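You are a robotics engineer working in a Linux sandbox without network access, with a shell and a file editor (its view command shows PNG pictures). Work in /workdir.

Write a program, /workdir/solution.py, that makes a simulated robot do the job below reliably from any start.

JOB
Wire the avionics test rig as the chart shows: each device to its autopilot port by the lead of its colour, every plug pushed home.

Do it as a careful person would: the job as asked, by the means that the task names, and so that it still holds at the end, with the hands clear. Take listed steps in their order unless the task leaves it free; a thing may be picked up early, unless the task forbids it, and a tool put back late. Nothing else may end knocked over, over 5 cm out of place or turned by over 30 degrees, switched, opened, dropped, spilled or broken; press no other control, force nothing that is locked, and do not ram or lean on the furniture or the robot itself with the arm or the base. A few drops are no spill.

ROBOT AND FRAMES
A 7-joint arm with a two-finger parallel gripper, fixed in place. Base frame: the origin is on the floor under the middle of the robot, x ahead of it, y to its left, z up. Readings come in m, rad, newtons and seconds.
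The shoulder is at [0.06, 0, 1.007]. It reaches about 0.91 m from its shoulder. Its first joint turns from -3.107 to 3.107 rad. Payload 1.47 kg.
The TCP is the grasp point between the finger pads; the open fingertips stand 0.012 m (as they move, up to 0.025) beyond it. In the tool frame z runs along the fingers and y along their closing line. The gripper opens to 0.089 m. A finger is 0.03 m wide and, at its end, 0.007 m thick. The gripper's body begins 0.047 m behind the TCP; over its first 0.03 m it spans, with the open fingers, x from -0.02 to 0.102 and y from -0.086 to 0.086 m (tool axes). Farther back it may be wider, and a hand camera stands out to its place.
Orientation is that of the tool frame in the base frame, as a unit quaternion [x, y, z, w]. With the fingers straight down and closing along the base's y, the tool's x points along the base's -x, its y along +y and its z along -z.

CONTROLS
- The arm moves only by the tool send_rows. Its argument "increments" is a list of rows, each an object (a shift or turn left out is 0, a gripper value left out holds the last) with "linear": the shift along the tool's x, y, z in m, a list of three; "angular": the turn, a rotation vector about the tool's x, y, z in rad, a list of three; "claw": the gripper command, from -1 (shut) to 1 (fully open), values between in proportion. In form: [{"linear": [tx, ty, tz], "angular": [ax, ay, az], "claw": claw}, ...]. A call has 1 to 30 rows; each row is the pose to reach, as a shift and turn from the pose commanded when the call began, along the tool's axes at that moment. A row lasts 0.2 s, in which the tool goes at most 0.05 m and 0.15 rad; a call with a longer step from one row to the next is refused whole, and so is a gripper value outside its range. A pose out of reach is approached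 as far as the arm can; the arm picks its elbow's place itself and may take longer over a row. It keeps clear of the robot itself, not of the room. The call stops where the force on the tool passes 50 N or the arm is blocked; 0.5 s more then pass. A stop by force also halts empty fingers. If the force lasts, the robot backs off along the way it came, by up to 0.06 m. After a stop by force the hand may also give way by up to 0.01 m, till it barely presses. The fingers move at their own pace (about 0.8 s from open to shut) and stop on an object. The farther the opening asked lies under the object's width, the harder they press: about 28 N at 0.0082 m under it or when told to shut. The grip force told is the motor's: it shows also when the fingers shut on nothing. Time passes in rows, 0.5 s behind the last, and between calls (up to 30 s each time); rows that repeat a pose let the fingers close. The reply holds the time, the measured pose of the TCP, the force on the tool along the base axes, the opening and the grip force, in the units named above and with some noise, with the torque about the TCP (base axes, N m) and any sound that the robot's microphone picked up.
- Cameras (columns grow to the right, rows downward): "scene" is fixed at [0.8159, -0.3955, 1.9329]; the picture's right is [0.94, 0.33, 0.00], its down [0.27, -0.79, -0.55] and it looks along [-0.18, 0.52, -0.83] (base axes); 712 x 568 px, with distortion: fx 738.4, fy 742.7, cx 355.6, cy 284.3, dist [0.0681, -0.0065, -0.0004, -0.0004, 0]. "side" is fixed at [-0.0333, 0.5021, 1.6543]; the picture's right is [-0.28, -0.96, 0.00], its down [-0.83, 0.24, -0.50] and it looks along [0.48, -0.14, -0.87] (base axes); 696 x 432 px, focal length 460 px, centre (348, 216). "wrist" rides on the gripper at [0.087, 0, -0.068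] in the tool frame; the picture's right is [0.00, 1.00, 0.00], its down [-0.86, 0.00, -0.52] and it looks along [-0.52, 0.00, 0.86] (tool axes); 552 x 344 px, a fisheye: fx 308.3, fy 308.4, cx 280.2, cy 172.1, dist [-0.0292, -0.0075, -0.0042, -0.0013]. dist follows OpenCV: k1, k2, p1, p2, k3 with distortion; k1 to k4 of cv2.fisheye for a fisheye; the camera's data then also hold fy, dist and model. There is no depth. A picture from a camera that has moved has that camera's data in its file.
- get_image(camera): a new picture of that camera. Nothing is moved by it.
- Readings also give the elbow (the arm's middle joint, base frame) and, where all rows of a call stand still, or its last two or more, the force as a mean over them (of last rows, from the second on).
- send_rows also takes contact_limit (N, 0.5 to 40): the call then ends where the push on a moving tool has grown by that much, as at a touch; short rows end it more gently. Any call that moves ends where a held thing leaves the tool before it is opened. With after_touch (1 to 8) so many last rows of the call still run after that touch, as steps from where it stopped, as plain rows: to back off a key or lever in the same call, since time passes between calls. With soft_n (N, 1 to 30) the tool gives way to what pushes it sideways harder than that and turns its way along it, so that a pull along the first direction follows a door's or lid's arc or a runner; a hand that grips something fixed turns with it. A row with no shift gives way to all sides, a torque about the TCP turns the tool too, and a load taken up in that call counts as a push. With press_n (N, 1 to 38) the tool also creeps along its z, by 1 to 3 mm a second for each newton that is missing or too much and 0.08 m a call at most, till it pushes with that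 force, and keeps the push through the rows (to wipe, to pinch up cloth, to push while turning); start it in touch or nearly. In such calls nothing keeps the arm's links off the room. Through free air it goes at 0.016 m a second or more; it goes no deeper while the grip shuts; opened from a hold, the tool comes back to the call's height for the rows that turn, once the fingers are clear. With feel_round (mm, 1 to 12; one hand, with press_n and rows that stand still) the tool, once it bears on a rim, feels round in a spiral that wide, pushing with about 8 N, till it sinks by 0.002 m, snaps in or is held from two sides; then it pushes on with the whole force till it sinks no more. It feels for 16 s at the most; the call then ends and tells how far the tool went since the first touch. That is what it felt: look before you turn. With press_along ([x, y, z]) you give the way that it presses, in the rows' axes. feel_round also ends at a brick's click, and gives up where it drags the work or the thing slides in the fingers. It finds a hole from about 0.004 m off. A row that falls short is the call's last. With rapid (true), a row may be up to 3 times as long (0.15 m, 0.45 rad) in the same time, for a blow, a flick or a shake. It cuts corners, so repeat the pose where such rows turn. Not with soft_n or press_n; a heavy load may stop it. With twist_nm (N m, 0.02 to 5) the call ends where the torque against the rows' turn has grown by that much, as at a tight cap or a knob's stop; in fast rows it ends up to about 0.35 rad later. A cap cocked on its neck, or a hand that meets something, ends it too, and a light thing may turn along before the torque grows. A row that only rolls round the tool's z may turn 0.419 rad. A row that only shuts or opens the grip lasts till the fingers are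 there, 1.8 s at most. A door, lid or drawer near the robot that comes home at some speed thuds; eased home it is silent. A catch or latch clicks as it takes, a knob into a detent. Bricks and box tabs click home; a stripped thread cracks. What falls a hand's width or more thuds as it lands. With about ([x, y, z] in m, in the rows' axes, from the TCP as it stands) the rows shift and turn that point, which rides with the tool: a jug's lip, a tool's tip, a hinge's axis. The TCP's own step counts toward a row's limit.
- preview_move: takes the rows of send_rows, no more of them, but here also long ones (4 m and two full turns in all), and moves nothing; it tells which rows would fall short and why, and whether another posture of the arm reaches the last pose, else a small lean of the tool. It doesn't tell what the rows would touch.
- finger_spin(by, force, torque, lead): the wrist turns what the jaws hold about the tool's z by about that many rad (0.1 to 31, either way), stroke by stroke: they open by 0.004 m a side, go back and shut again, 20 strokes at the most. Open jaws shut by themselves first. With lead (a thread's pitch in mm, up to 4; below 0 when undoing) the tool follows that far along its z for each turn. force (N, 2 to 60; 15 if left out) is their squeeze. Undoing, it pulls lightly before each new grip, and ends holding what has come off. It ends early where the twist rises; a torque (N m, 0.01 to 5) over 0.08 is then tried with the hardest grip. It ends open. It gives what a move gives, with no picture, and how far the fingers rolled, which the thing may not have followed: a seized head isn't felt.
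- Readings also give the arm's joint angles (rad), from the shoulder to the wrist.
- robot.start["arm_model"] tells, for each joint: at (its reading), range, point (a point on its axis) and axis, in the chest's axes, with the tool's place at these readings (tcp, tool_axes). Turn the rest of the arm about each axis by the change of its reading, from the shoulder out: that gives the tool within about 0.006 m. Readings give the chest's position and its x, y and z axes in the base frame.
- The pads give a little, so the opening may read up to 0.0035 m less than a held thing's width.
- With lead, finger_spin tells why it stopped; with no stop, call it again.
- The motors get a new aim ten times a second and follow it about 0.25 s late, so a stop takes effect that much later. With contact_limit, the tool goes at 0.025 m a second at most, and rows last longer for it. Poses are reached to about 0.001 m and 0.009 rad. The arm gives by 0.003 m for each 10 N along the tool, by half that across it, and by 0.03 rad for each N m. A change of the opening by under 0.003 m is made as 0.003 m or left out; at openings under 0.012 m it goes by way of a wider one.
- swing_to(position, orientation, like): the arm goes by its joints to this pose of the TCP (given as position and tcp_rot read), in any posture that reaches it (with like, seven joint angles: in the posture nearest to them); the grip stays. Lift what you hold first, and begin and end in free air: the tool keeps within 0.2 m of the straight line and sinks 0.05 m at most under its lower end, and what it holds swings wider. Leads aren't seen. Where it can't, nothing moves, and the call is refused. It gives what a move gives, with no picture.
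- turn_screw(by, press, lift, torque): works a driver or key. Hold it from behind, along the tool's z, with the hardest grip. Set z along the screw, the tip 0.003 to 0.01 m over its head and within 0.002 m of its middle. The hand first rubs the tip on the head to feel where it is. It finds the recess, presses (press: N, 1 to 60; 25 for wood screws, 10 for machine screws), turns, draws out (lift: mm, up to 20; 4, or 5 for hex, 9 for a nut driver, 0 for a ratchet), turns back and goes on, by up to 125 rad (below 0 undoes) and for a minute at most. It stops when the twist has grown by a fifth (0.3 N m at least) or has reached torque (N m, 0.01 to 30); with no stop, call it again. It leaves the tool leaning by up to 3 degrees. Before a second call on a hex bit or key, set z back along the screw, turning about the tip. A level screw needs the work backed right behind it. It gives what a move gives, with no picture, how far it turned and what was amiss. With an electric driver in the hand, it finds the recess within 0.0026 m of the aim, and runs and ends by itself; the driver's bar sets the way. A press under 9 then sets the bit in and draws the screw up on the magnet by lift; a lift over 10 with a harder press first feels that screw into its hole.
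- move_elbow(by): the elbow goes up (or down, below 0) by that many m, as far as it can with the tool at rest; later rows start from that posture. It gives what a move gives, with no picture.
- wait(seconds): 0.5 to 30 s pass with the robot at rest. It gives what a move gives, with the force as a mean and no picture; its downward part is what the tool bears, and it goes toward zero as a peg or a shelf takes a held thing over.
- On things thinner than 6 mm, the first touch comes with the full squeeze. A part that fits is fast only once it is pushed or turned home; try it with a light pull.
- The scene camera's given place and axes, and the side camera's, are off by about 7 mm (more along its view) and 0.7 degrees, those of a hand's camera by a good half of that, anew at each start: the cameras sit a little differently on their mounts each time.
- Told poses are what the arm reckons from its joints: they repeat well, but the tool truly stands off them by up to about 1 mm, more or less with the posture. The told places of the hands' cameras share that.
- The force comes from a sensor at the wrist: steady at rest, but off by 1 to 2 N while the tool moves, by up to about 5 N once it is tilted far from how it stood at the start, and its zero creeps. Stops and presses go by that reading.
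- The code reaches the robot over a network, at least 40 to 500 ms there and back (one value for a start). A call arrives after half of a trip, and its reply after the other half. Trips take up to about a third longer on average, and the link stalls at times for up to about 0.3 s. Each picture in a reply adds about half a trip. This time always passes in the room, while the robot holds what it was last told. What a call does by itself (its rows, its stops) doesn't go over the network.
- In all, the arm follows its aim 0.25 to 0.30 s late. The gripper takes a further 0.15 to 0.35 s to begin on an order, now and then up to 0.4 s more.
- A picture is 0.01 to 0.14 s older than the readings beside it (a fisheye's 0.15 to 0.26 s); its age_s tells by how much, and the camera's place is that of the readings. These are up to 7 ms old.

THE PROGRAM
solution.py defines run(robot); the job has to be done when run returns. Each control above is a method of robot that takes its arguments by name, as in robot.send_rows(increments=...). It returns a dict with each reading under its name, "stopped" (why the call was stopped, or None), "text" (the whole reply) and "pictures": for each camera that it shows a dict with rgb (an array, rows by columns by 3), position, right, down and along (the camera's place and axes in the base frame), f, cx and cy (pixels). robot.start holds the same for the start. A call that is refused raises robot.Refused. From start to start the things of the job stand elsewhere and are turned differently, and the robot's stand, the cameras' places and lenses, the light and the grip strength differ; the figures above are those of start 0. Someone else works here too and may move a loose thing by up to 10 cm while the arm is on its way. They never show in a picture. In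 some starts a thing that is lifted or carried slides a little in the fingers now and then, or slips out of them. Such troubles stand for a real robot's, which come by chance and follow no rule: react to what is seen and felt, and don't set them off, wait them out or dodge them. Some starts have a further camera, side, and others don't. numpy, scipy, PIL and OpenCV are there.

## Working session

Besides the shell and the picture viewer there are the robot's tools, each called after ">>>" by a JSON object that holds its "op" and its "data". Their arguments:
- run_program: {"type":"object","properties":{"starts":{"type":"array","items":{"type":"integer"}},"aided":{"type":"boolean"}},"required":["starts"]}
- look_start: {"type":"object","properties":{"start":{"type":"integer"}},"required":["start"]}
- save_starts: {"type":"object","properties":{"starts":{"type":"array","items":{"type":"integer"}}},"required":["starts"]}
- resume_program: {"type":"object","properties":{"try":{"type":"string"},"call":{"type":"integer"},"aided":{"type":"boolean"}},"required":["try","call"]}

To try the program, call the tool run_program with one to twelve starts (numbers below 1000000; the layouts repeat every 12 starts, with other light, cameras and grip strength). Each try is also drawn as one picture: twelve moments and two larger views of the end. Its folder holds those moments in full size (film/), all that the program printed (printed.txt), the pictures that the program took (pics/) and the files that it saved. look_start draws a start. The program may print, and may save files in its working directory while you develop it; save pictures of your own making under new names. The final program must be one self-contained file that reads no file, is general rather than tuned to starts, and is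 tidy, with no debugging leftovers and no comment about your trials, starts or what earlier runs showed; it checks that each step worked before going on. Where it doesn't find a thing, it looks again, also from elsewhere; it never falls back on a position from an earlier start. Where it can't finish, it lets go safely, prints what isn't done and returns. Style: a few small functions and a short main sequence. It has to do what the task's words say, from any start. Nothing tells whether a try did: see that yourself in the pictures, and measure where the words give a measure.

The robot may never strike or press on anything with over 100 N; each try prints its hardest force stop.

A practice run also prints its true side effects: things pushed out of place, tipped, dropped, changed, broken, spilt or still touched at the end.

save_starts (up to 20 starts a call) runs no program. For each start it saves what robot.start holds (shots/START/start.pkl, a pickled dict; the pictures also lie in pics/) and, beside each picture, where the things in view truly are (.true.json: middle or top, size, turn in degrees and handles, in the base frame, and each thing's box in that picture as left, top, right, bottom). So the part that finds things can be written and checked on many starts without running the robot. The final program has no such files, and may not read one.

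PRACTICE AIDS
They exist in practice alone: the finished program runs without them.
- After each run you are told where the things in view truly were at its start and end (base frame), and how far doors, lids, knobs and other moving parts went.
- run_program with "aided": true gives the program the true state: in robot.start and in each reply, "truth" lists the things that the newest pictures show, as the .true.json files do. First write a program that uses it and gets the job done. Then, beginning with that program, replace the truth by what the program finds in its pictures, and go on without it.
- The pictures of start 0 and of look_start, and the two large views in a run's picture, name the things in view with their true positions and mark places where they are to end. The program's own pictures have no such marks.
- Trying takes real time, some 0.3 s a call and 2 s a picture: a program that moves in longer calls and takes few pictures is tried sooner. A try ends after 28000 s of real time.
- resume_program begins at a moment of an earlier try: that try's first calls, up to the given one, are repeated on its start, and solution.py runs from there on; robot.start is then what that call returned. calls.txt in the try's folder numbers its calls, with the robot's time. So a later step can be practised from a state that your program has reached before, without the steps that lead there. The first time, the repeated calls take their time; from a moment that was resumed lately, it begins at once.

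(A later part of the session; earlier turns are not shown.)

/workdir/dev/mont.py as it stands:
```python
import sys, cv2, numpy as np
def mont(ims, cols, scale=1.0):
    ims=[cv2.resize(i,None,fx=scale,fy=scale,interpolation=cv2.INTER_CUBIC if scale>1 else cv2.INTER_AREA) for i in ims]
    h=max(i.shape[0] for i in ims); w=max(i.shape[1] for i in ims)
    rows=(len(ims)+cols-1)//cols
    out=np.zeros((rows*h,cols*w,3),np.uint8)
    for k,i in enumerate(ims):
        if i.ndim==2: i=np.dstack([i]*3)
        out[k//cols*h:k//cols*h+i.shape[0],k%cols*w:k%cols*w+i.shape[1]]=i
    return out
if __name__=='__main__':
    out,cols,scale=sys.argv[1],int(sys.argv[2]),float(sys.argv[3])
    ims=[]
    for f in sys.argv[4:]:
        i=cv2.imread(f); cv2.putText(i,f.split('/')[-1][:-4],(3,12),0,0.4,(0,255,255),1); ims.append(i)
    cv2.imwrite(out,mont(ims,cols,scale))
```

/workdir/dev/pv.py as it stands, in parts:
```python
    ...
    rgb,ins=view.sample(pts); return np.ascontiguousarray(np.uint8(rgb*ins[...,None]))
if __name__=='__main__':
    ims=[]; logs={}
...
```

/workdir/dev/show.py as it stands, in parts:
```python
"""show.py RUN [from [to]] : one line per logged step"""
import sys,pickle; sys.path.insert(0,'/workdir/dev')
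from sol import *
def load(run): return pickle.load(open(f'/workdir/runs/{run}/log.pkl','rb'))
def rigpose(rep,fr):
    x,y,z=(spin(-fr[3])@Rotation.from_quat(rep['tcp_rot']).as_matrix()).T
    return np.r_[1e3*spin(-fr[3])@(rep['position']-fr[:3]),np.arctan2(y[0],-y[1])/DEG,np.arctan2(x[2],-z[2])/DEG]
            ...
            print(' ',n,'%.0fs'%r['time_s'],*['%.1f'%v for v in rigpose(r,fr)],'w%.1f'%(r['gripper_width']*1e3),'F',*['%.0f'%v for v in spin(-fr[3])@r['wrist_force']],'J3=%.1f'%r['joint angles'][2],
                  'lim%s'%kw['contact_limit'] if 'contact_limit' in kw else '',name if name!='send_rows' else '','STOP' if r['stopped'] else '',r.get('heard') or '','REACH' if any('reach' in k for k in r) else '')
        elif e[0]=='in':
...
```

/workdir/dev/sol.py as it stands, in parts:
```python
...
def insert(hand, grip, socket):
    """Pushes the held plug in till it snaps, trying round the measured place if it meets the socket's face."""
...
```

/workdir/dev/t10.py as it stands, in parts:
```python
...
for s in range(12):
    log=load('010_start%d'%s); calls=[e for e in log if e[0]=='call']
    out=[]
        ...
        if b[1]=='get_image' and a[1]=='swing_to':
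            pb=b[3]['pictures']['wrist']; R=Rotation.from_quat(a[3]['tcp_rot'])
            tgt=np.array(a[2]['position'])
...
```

```bash
cd /workdir; python3 dev/show.py 010_start4 365 380; python3 dev/show.py 010_start5 280 320
```

```text
  365 862s -38.4 330.2 56.2 0.1 6.0 w16.0 F -0 -0 0 J3=-0.1     
  366 864s -32.0 332.1 53.1 0.3 4.8 w16.0 F -1 -1 0 J3=-0.1 lim24  STOP  
  367 866s -37.3 332.3 51.9 0.3 4.8 w16.0 F -0 -0 0 J3=-0.1     
  368 866s -37.0 332.3 54.5 0.3 4.8 w16.0 F -0 -1 0 J3=-0.1     
  369 869s -31.3 336.5 49.7 0.5 2.7 w16.0 F -1 -0 0 J3=-0.1 lim24  STOP  
  370 871s -37.2 334.6 52.1 0.5 3.8 w16.0 F -0 -0 0 J3=-0.1     
  371 872s -36.5 336.9 51.3 0.5 3.8 w16.0 F 0 -0 0 J3=-0.1     
  372 875s -31.0 342.5 44.2 0.5 0.9 w16.0 F -1 -1 0 J3=-0.1 lim24  STOP  
  373 876s -35.3 337.0 48.1 -0.1 2.8 w16.0 F -0 -1 0 J3=-0.1     
  374 877s -35.0 334.5 48.6 0.1 3.0 w16.0 F -0 -0 -0 J3=-0.1     
  375 880s -30.6 341.0 39.8 0.2 -0.3 w16.0 F -2 -1 0 J3=-0.1 lim24  STOP  
  376 881s -34.1 335.6 47.8 0.3 -0.1 w16.0 F -0 -1 0 J3=-0.1     
  377 882s -34.3 337.3 44.8 0.3 -0.2 w16.0 F -0 -0 0 J3=-0.1     
  378 885s -28.8 344.2 35.1 0.6 -5.8 w16.0 F -1 -1 0 J3=-0.0 lim24  STOP  
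! send_rows row 1 steps farther than a row can; nothing moved
! insert row 1 steps farther than a row can; nothing moved
> let_go 
  379 887s -28.8 344.3 35.0 0.7 -5.7 w24.0 F -0 -0 0 J3=-0.0     
! send_rows row 1 steps farther than a row can; nothing moved
! let_go row 1 steps farther than a row can; nothing moved
  280 705s -25.8 219.6 54.1 0.1 3.4 w23.9 F 1 -1 0 J3=-0.2     
  281 707s -57.0 220.8 147.3 0.6 1.5 w23.9 F 1 -1 0 J3=-0.2     
  282 709s -140.1 -0.4 299.8 0.0 14.9 w23.9 F 1 -1 0 J3=0.0  swing_to   
  283 711s -140.0 -0.1 299.9 0.0 14.9 w88.7 F 1 -1 0 J3=0.0     
  284 pic
< survey p(-158,-2,-57°,1.24) b(-214,402,96°,1.16) b(-216,41,-84°,1.10) 1 3 5 6 7 AILERON COMPASS ELEVATOR MOTOR POWER RUDDER
< choose p(-158,-2,-57°,1.24) 2
> pick_up p(-158,-2,-57°,1.24) 2 p(-158,-2,-57°,1.24) b(-214,402,96°,1.16) b(-216,41,-84°,1.10) 1 3 5 6 7 AILERON COMPASS ELEVATOR MOTOR POWER RUDDER 
> inspect p(-158,-2,-57°,1.24) 
  285 715s -188.1 43.7 100.5 -56.9 15.1 w88.7 F 1 -1 0 J3=-0.2  swing_to   
  286 pic
< inspect p(-158,-2,-57°,1.44) p(-158,-2,-57°,1.44) b(-216,42,-84°,1.25) 1 3 5 6 7 AILERON COMPASS ELEVATOR MOTOR POWER RUDDER
> plan_grasp p(-158,-2,-57°,1.44) b(-216,42,-84°,1.25) 1 3 5 6 7 AILERON COMPASS ELEVATOR MOTOR POWER RUDDER p(-158,-2,-57°,1.44) 
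< plan_grasp 0.0000 False 0
> take p(-158,-2,-57°,1.44) False 0 2
  287 718s -162.4 5.4 86.5 -57.1 6.0 w25.6 F 1 -1 1 J3=-0.4     
  288 719s -163.1 5.2 61.4 -57.0 6.1 w25.6 F 1 -1 0 J3=-0.4     
  289 721s -163.0 5.0 32.0 -57.2 6.1 w25.6 F 1 -1 0 J3=-0.4 lim3    
  290 723s -163.0 5.0 32.1 -57.0 6.1 w16.0 F 1 -1 0 J3=-0.4     
< take p(-158,-2,-57°,1.44) [-0.1626 0.0052 0.0321 -0.9948 0.1047]
< pick_up p(-158,-2,-57°,1.44) [-0.1626 0.0052 0.0321 -0.9948 0.1047]
> plan_pull p(-158,-2,-57°,1.44) [-0.1626 0.0052 0.0321 -0.9948 0.1047] 2 p(-158,-2,-57°,1.24) b(-214,402,96°,1.16) b(-216,41,-84°,1.10) 1 3 5 6 7 AILERON COMPASS ELEVATOR MOTOR POWER RUDDER
< plan_pull -0.1580 0.0720
> carry p(-158,-2,-57°,1.44) [-0.1626 0.0052 0.0321 -0.9948 0.1047] 2 -0.1580 0.0720 5
  291 735s -42.9 72.2 56.2 -0.2 6.1 w16.0 F 1 -1 0 J3=-0.4 lim5    
> insert p(-158,-2,-57°,1.44) [-0.1626 0.0052 0.0321 -0.9948 0.1047] 2
  292 pic
< fit_rig [0.5596 0.0649 0.7282 -0.0025] [-0.0018 -0.0001 0.0038 0.0050 0.0074 0.0027]
  293 737s -35.8 73.1 57.1 -0.2 6.1 w16.0 F 1 -1 0 J3=-0.4     
  294 740s -31.4 74.0 55.2 0.4 5.0 w16.0 F -1 -1 1 J3=-0.4 lim24  STOP  
  295 741s -35.4 72.8 57.2 0.4 5.8 w16.0 F 1 -1 0 J3=-0.4     
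  296 742s -35.6 72.6 59.3 0.4 5.8 w16.0 F 1 -1 0 J3=-0.4     
  297 745s -30.9 73.0 56.1 0.7 4.2 w16.0 F 0 -1 0 J3=-0.3 lim24  STOP  
  298 746s -35.6 73.0 56.5 0.3 4.2 w16.0 F 1 -1 -0 J3=-0.3     
  299 747s -35.5 74.4 55.2 0.3 4.2 w16.0 F 1 -1 0 J3=-0.3     
  300 750s -30.0 75.5 50.4 0.8 1.4 w16.0 F 0 -1 0 J3=-0.3 lim24  STOP  
  301 751s -35.0 74.3 52.6 0.7 2.9 w16.0 F 1 -1 0 J3=-0.3     
  302 752s -34.8 71.8 53.2 0.8 2.7 w16.0 F 1 -1 0 J3=-0.3     
  303 755s -29.1 73.4 46.4 0.9 -0.6 w16.0 F 0 -1 0 J3=-0.3 lim24  STOP  
  304 756s -34.0 73.1 51.0 0.1 2.2 w16.0 F 1 -1 -0 J3=-0.3     
  305 757s -34.4 74.3 48.0 0.1 2.2 w16.0 F 1 -1 0 J3=-0.3     
  306 760s -28.5 75.9 39.7 0.5 -1.5 w16.0 F 1 -1 0 J3=-0.3 lim24  STOP  
  307 762s -33.0 75.2 46.3 0.5 2.1 w16.0 F 1 -1 -0 J3=-0.3     
  308 763s -32.9 74.9 52.3 0.5 1.9 w16.0 F 1 -1 -0 J3=-0.3     
  309 766s -27.9 76.9 42.6 0.9 -2.5 w16.0 F 0 -1 0 J3=-0.3 lim24  STOP  
  310 769s -26.3 77.9 35.8 1.1 -6.7 w16.0 F -3 -3 4 J3=-0.3 lim36  STOP  
  311 770s -33.2 73.8 54.4 0.5 -2.5 w16.0 F 1 -1 -0 J3=-0.3     
  312 772s -42.8 73.9 55.7 0.6 -2.5 w16.0 F 1 -1 0 J3=-0.3     
! insert the purple plug does not go into 2
> set_down p(-158,-2,-57°,1.44) [-0.1626 0.0052 0.0321 -0.9948 0.1047] p(-158,-2,-57°,1.24) b(-214,402,96°,1.16) b(-216,41,-84°,1.10) 1 3 5 6 7 AILERON COMPASS ELEVATOR MOTOR POWER RUDDER
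  313 778s -143.2 27.5 65.8 1.2 -2.6 w16.0 F 1 -1 0 J3=-0.4 lim6    
  314 780s -142.4 27.8 42.3 1.4 -2.8 w16.0 F 1 -1 -0 J3=-0.3 lim3    
< set_down p(-135,28,1°,1.44)
> let_go 
  315 782s -142.4 27.8 42.3 1.4 -2.8 w23.9 F 0 -1 0 J3=-0.3     
! send_rows row 1 steps farther than a row can; nothing moved
! let_go row 1 steps farther than a row can; nothing moved
```

```bash
cd /workdir; cat > dev/t11.py <<'EOF'
import sys,re,collections; sys.path.insert(0,'/workdir/dev')
from show import *
C=collections.Counter(); ex={}
for s in range(12):
    log=load('010_start%d'%s)
    for e in log:
        if e[0]=='call' and e[3].get('stopped'):
            k=re.sub(r'[-\d.]+','#',e[3]['stopped']); C[k]+=1; ex.setdefault(k,[]).append((s,e[5],e[2].get('contact_limit')))
for k,v in C.most_common(): print(v,k,ex[k][:6])
log=load('010_start3')
for e in log:
    if e[0]=='call' and e[5] in (152,155,162,117): print(e[5],{k:v for k,v in e[3].items() if k not in('truth','pictures')})
EOF
python3 dev/t11.py; python3 dev/show.py 010_start3 108 116
```

```text
222 stopped in row #: the force on the tool changed by as much as was asked; the commanded pose now lies on the row's line, as far along as the tool got [(0, 20, 3), (0, 42, 24), (0, 61, 24), (0, 87, 24), (0, 102, 24), (0, 118, 24)]
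6 stopped in row #: the held thing left the tool; the commanded pose is now the measured one [(0, 160, None), (3, 74, 5), (4, 191, 36), (7, 146, 5), (7, 161, 6), (7, 176, 7)]
1 stopped in row #: the force on the tool passed its limit at # N (the readings are from after the stop); the commanded pose is now the measured one [(7, 181, None)]
117 {'stopped': None, 'taken': ''}
152 {'stopped': "stopped in row 9: the force on the tool changed by as much as was asked; the commanded pose now lies on the row's line, as far along as the tool got", 'time_s': 374.2, 'position': [0.5288, 0.0748, 0.7815], 'tcp_rot': [0.999, 0.002, 0.043, 0.003], 'wrist_force': [-0.7, 0.5, -0.1], 'torque': [-0.09, -0.07, -0.03], 'gripper_width': 0.0159, 'finger_force': 27.7, 'joint angles': [0.117, 0.29, 0.044, 2.304, -0.068, 0.466, 0.213], 'elbow': [0.193, 0.0181, 1.2731], "joints allow a turn about the tool's z of": [3.665, -4.014], 'chest position': [-0.0002, -0.0001, 1.0071], 'chest axes': [[1.0, 0.0, 0.0], [0.0, 1.0, 0.0], [0.0, 0.0, 1.0]], 'stopped in row 9': "the force on the tool changed by as much as was asked; the commanded pose now lies on the row's line, as far along as the tool got"}
155 {'stopped': "stopped in row 10: the force on the tool changed by as much as was asked; the commanded pose now lies on the row's line, as far along as the tool got", 'time_s': 379.1, 'position': [0.531, 0.075, 0.7768], 'tcp_rot': [1.0, 0.002, 0.025, 0.003], 'wrist_force': [-0.1, 0.2, -0.7], 'torque': [-0.05, 0.01, -0.02], 'gripper_width': 0.0159, 'finger_force': 28.2, 'joint angles': [0.112, 0.319, 0.049, 2.264, -0.056, 0.511, 0.202], 'elbow': [0.1999, 0.0179, 1.269], "joints allow a turn about the tool's z of": [3.665, -4.014], 'chest position': [-0.0002, -0.0001, 1.0071], 'chest axes': [[1.0, 0.0, 0.0], [0.0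, 1.0, 0.0], [0.0, 0.0, 1.0]], 'stopped in row 10': "the force on the tool changed by as much as was asked; the commanded pose now lies on the row's line, as far along as the tool got"}
162 {'stopped': "stopped in row 8: the force on the tool changed by as much as was asked; the commanded pose now lies on the row's line, as far along as the tool got", 'time_s': 393.1, 'position': [0.5371, 0.0744, 0.7583], 'tcp_rot': [0.998, 0.008, -0.07, 0.005], 'wrist_force': [-4.1, 0.0, 3.9], 'torque': [-0.03, 0.0, 0.0], 'gripper_width': 0.0159, 'finger_force': 27.2, 'joint angles': [0.091, 0.466, 0.063, 2.049, -0.026, 0.768, 0.152], 'elbow': [0.238, 0.0189, 1.2449], "joints allow a turn about the tool's z of": [3.665, -3.84], 'chest position': [-0.0003, -0.0001, 1.0071], 'chest axes': [[1.0, 0.0, 0.0002], [0.0, 1.0, 0.0], [-0.0002, 0.0, 1.0]], 'stopped in row 8': "the force on the tool changed by as much as was asked; the commanded pose now lies on the row's line, as far along as the tool got"}
  108 pic
< fit_rig [0.5622 -0.0336 0.7313 -0.0000] [-0.0005 0.0008 -0.0014 -0.0070 0.0070 -0.0000]
  109 283s -35.5 330.6 54.6 0.2 5.8 w15.9 F -1 -0 -0 J3=-0.0     
  110 287s -23.2 330.6 54.3 -0.0 5.3 w15.9 F -2 -1 0 J3=-0.0 lim24  STOP snap 
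> let_go 
  111 288s -22.2 331.0 54.3 0.0 6.0 w24.1 F -1 0 0 J3=-0.0     
  112 290s -60.2 331.5 149.4 0.0 6.0 w24.1 F -1 0 -1 J3=0.0     
  113 292s -140.1 -0.3 299.8 -0.2 15.3 w24.1 F -1 0 -0 J3=-0.0  swing_to   
  114 295s -140.3 -0.5 299.7 -0.2 15.1 w88.7 F -1 0 -1 J3=-0.0     
  115 pic
  116 298s -140.0 250.2 299.7 -0.0 14.9 w88.7 F -1 0 -1 J3=0.0  swing_to   
```

```bash
cd /workdir; cat > dev/ins.py <<'EOF'
"""ins.py OUT RUN...: standoff pictures (cropped) of insertions that missed at the first push; with 'all' every one"""
import sys; sys.path.insert(0,'/workdir/dev')
from pv import *
def inserts(log):
    out=[]
    for i,e in enumerate(log):
        if e[0]=='in' and e[1]=='insert':
            j=next(j for j in range(i,len(log)) if log[j][0] in('out','err') and log[j][1]=='insert')
            calls=[c for c in log[i:j] if c[0]=='call']
            pushes=[c for c in calls if c[2].get('contact_limit',0)>10]
            out.append(dict(grip=e[2][1],socket=e[2][2],calls=calls,pushes=pushes,ok=log[j][0]=='out',i=i))
    return out
if __name__=='__main__':
    ims=[]
    for run in sys.argv[2:]:
        log=load(run)
        for d in inserts(log):
            if len(d['pushes'])>1 or not d['ok']:
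                c=d['calls'][0]; im=c[3]['pictures']['wrist']['rgb'][100:330,165:395]
                im=cv2.resize(im,None,fx=1.4,fy=1.4,interpolation=cv2.INTER_CUBIC)
                t='%s:%d %s %s'%(run[-7:],c[5],d['socket'],'ok' if d['ok'] else 'FAIL')
                print(t,[(p[2]['contact_limit'],round(rigpose(p[3],p[4][0])[0])) for p in d['pushes']])
                cv2.putText(im,t,(3,14),0,0.5,(255,0,255),1); ims.append(im)
    cols=5
    while len(ims)%cols: ims.append(ims[0]*0)
    cv2.imwrite(sys.argv[1],np.vstack([np.hstack(ims[i:i+cols]) for i in range(0,len(ims),cols)])[...,::-1])
EOF
python3 dev/ins.py tmp/a.png 010_start{0,3,4,5,6,7,8,9,10,11}
```

```text
_start0:220 RUDDER ok [(24, -23), (36, -19)]
_start3:40 COMPASS ok [(24, -26), (36, -22)]
_start3:150 1 FAIL [(24, -33), (24, -31), (24, -29), (24, -26), (36, -25)]
_start4:164 6 ok [(24, -28), (36, -17)]
_start4:185 AILERON FAIL [(24, -30), (24, -29), (36, -18)]
_start4:235 AILERON FAIL [(24, -32), (36, -19)]
_start4:291 RUDDER ok [(24, -28), (36, -22)]
_start4:326 AILERON FAIL [(24, -38), (24, -37), (24, -37), (24, -36), (24, -35), (36, -32), (24, -31), (36, -31)]
_start4:364 AILERON FAIL [(24, -32), (24, -31), (24, -31), (24, -31), (24, -29)]
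_start5:154 6 ok [(24, -26), (36, -17)]
_start5:175 AILERON ok [(24, -27), (36, -22)]
_start5:192 1 ok [(24, -27), (36, -21)]
_start5:240 RUDDER FAIL [(24, -28), (24, -30), (24, -29), (24, -28), (24, -28), (36, -26), (24, -25), (36, -17)]
_start5:276 RUDDER ok [(24, -32), (36, -26)]
_start5:292 2 FAIL [(24, -31), (24, -31), (24, -30), (24, -29), (24, -29), (24, -28), (36, -26)]
_start7:69 POWER ok [(24, -24), (36, -18)]
_start8:148 3 ok [(24, -29), (24, -21)]
_start8:207 5 ok [(24, -29), (24, -29), (24, -20)]
_start8:261 4 ok [(24, -32), (24, -23)]
_start8:295 2 ok [(24, -36), (24, -35), (24, -26)]
_start9:83 7 ok [(24, -26), (36, -17)]
_start9:135 RADIO FAIL [(24, -30), (24, -30), (24, -30), (24, -29), (24, -25), (36, -22), (24, -27), (36, -13)]
_start9:235 6 ok [(24, -24), (36, -18)]
start10:59 AILERON ok [(24, -24), (36, -20)]
start10:114 6 ok [(24, -27), (36, -16)]
start10:174 ELEVATOR FAIL [(24, -25), (36, -14)]
start10:277 ELEVATOR ok [(24, -24), (36, -20)]
start11:40 COMPASS ok [(24, -22), (36, -19)]
start11:57 7 ok [(24, -26), (36, -21)]
start11:115 POWER ok [(24, -25), (36, -19)]
start11:209 5 ok [(24, -28), (24, -19)]
```

View /workdir/tmp/a.png

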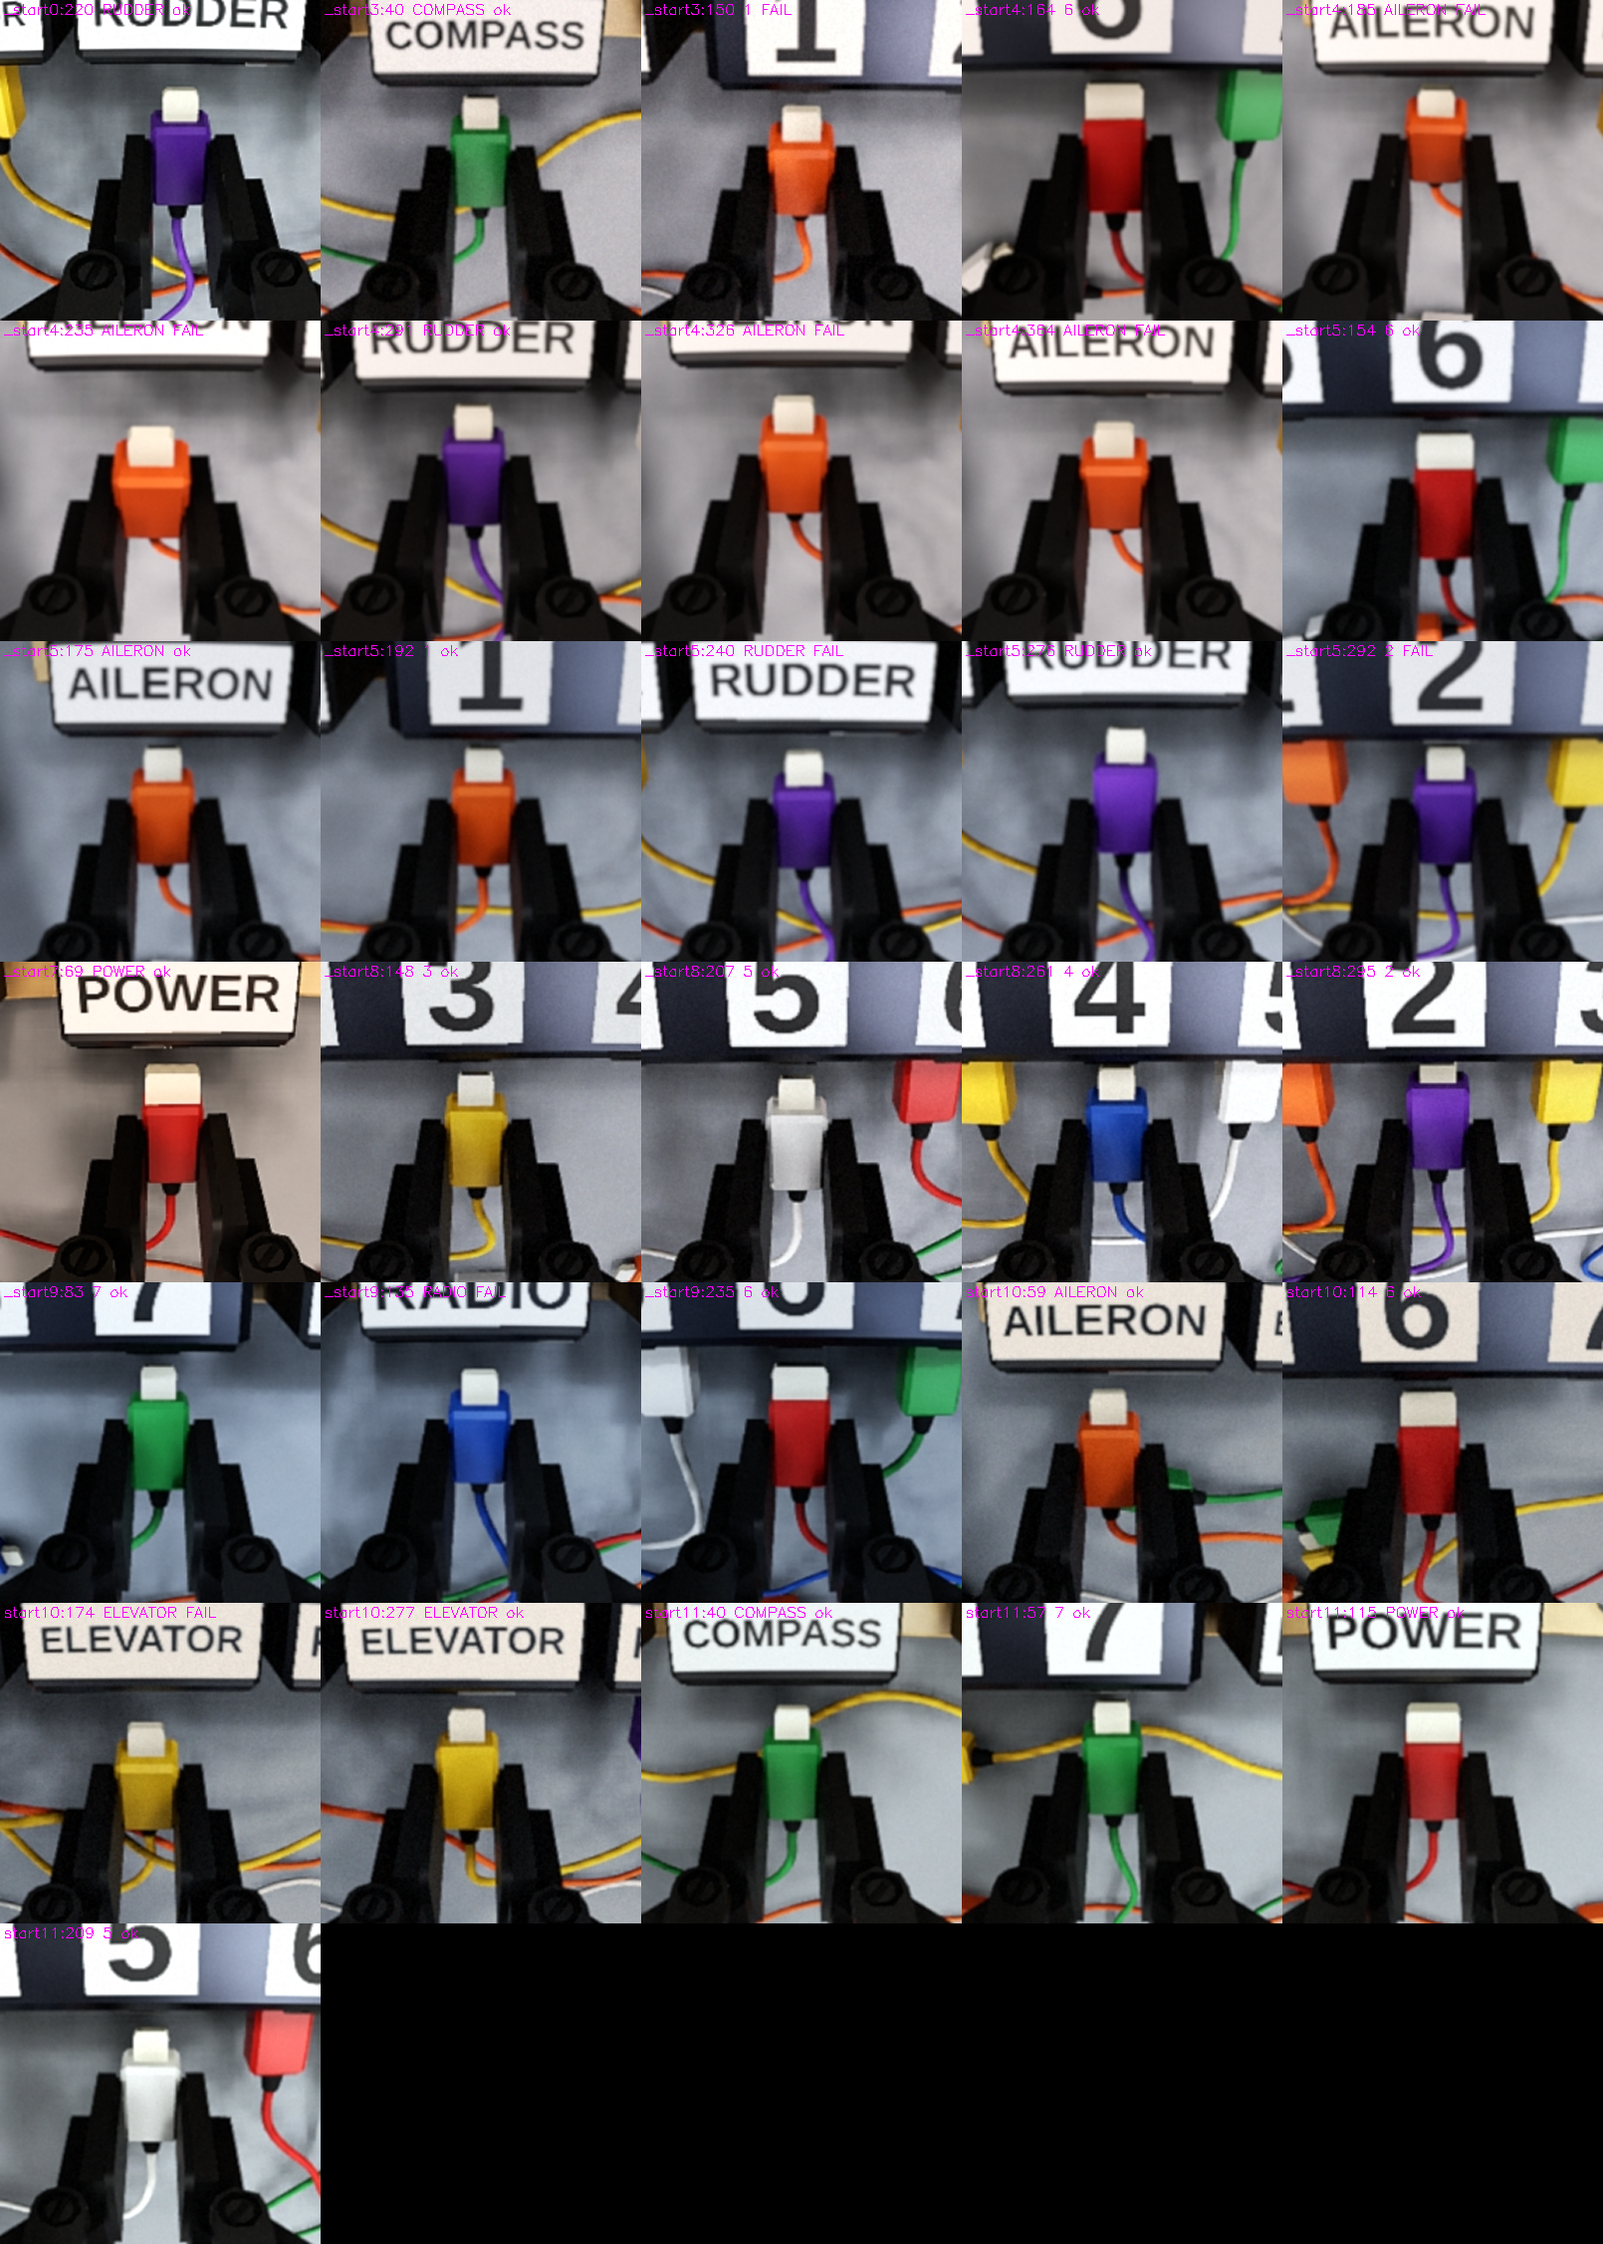

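```bash
cd /workdir; cat > dev/t12.py <<'EOF'
import sys; sys.path.insert(0,'/workdir/dev')
from ins import *
log=load('010_start3')
for d in inserts(log)[-2:]:
    c=d['calls'][0]
    for t in c[3]['truth']: print(t)
    print()
EOF
python3 dev/t12.py | cut -c1-420;  python3 dev/pv.py tmp/a.png 4 010_start3:143:h 010_start4:178:h 010_start4:229:h 010_start4:320:h 010_start4:358:h 010_start5:233:h 010_start5:286:h 010_start9:128:h 010_start10:167:h
```

```text
{'name': 'orange lead', 'centre': [0.482, 0.138, 0.744], 'corners': [[0.468, -0.028, 0.74], [0.468, -0.028, 0.74], [0.508, 0.295, 0.759], [0.497, 0.292, 0.757]], 'top_z': 0.759}
{'name': 'orange plug', 'centre': [0.528, 0.295, 0.76], 'size': [0.016, 0.013, 0.042], 'yaw': -89.0, 'tilt': 93, 'foot_top_z': [0.753, 0.768]}
{'name': 'orange plug', 'centre': [0.459, -0.047, 0.738], 'size': [0.016, 0.013, 0.042], 'yaw': 154.0, 'tilt': 84, 'foot_top_z': [0.729, 0.746]}
{'name': 'yellow lead', 'centre': [0.499, -0.18, 0.732], 'corners': [[0.467, -0.022, 0.736], [0.518, -0.34, 0.736], [0.518, -0.34, 0.736], [0.467, -0.022, 0.736]], 'top_z': 0.736}
{'name': 'yellow plug', 'centre': [0.459, -0.004, 0.736], 'size': [0.016, 0.013, 0.042], 'yaw': 24.0, 'tilt': 90, 'foot_top_z': [0.73, 0.743]}
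{'name': 'yellow plug', 'centre': [0.52, -0.361, 0.736], 'size': [0.016, 0.013, 0.042], 'yaw': -175.0, 'tilt': 90, 'foot_top_z': [0.73, 0.743]}
{'name': 'purple lead', 'centre': [0.362, -0.265, 0.732], 'corners': [[0.358, -0.106, 0.736], [0.367, -0.423, 0.736], [0.367, -0.423, 0.736], [0.358, -0.106, 0.736]], 'top_z': 0.736}
{'name': 'purple plug', 'centre': [0.357, -0.085, 0.736], 'size': [0.016, 0.013, 0.042], 'yaw': 2.0, 'tilt': 90, 'foot_top_z': [0.73, 0.743]}
{'name': 'purple plug', 'centre': [0.367, -0.444, 0.736], 'size': [0.016, 0.013, 0.042], 'yaw': -178.0, 'tilt': 90, 'foot_top_z': [0.73, 0.743]}
{'name': 'white lead', 'centre': [0.414, 0.195, 0.732], 'corners': [[0.421, 0.354, 0.736], [0.407, 0.036, 0.736], [0.407, 0.036, 0.736], [0.421, 0.354, 0.736]], 'top_z': 0.736}
{'name': 'white plug', 'centre': [0.422, 0.374, 0.736], 'size': [0.016, 0.013, 0.042], 'yaw': -3.0, 'tilt': 90, 'foot_top_z': [0.73, 0.743]}
{'name': 'white plug', 'centre': [0.406, 0.016, 0.736], 'size': [0.016, 0.013, 0.042], 'yaw': 178.0, 'tilt': 90, 'foot_top_z': [0.73, 0.743]}
{'name': 'blue lead', 'centre': [0.352, 0.163, 0.732], 'corners': [[0.357, 0.321, 0.736], [0.347, 0.004, 0.736], [0.347, 0.004, 0.736], [0.357, 0.321, 0.736]], 'top_z': 0.736}
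{'name': 'blue plug', 'centre': [0.358, 0.342, 0.736], 'size': [0.016, 0.013, 0.042], 'yaw': -2.0, 'tilt': 90, 'foot_top_z': [0.73, 0.743]}
{'name': 'blue plug', 'centre': [0.346, -0.017, 0.736], 'size': [0.016, 0.013, 0.042], 'yaw': 178.0, 'tilt': 90, 'foot_top_z': [0.73, 0.743]}
{'name': 'green lead', 'centre': [0.456, -0.186, 0.744], 'corners': [[0.406, -0.135, 0.735], [0.467, -0.254, 0.744], [0.527, -0.265, 0.76], [0.527, -0.142, 0.76]], 'top_z': 0.76}

{'name': 'orange lead', 'centre': [0.464, 0.176, 0.742], 'corners': [[0.457, 0.08, 0.741], [0.511, 0.074, 0.762], [0.526, 0.294, 0.76], [0.437, 0.229, 0.735]], 'top_z': 0.762}
{'name': 'orange plug', 'centre': [0.547, 0.294, 0.76], 'size': [0.016, 0.013, 0.042], 'yaw': -87.0, 'tilt': 91, 'foot_top_z': [0.753, 0.767]}
{'name': 'orange plug', 'centre': [0.531, 0.074, 0.767], 'size': [0.016, 0.013, 0.042], 'yaw': -90.0, 'tilt': 103, 'foot_top_z': [0.756, 0.778]}
{'name': 'yellow lead', 'centre': [0.484, -0.18, 0.732], 'corners': [[0.486, -0.033, 0.736], [0.516, -0.328, 0.737], [0.516, -0.328, 0.737], [0.486, -0.033, 0.736]], 'top_z': 0.737}
{'name': 'yellow plug', 'centre': [0.493, -0.014, 0.736], 'size': [0.016, 0.013, 0.042], 'yaw': -20.0, 'tilt': 90, 'foot_top_z': [0.73, 0.743]}
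{'name': 'yellow plug', 'centre': [0.518, -0.348, 0.736], 'size': [0.016, 0.013, 0.042], 'yaw': -173.0, 'tilt': 90, 'foot_top_z': [0.73, 0.743]}
{'name': 'purple lead', 'centre': [0.362, -0.265, 0.732], 'corners': [[0.358, -0.106, 0.736], [0.367, -0.423, 0.736], [0.367, -0.423, 0.736], [0.358, -0.106, 0.736]], 'top_z': 0.736}
{'name': 'purple plug', 'centre': [0.357, -0.085, 0.736], 'size': [0.016, 0.013, 0.042], 'yaw': 2.0, 'tilt': 90, 'foot_top_z': [0.73, 0.743]}
{'name': 'purple plug', 'centre': [0.367, -0.444, 0.736], 'size': [0.016, 0.013, 0.042], 'yaw': -178.0, 'tilt': 90, 'foot_top_z': [0.73, 0.743]}
{'name': 'white lead', 'centre': [0.414, 0.195, 0.732], 'corners': [[0.421, 0.354, 0.736], [0.407, 0.036, 0.736], [0.407, 0.036, 0.736], [0.421, 0.354, 0.736]], 'top_z': 0.736}
{'name': 'white plug', 'centre': [0.422, 0.374, 0.736], 'size': [0.016, 0.013, 0.042], 'yaw': -3.0, 'tilt': 90, 'foot_top_z': [0.73, 0.743]}
{'name': 'white plug', 'centre': [0.406, 0.016, 0.736], 'size': [0.016, 0.013, 0.042], 'yaw': 178.0, 'tilt': 90, 'foot_top_z': [0.73, 0.743]}
{'name': 'blue lead', 'centre': [0.352, 0.163, 0.732], 'corners': [[0.357, 0.321, 0.736], [0.347, 0.004, 0.736], [0.347, 0.004, 0.736], [0.357, 0.321, 0.736]], 'top_z': 0.736}
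{'name': 'blue plug', 'centre': [0.358, 0.342, 0.736], 'size': [0.016, 0.013, 0.042], 'yaw': -2.0, 'tilt': 90, 'foot_top_z': [0.73, 0.743]}
{'name': 'blue plug', 'centre': [0.346, -0.017, 0.736], 'size': [0.016, 0.013, 0.042], 'yaw': 178.0, 'tilt': 90, 'foot_top_z': [0.73, 0.743]}
{'name': 'green lead', 'centre': [0.456, -0.186, 0.744], 'corners': [[0.406, -0.135, 0.735], [0.467, -0.254, 0.743], [0.527, -0.265, 0.76], [0.527, -0.142, 0.76]], 'top_z': 0.76}
```

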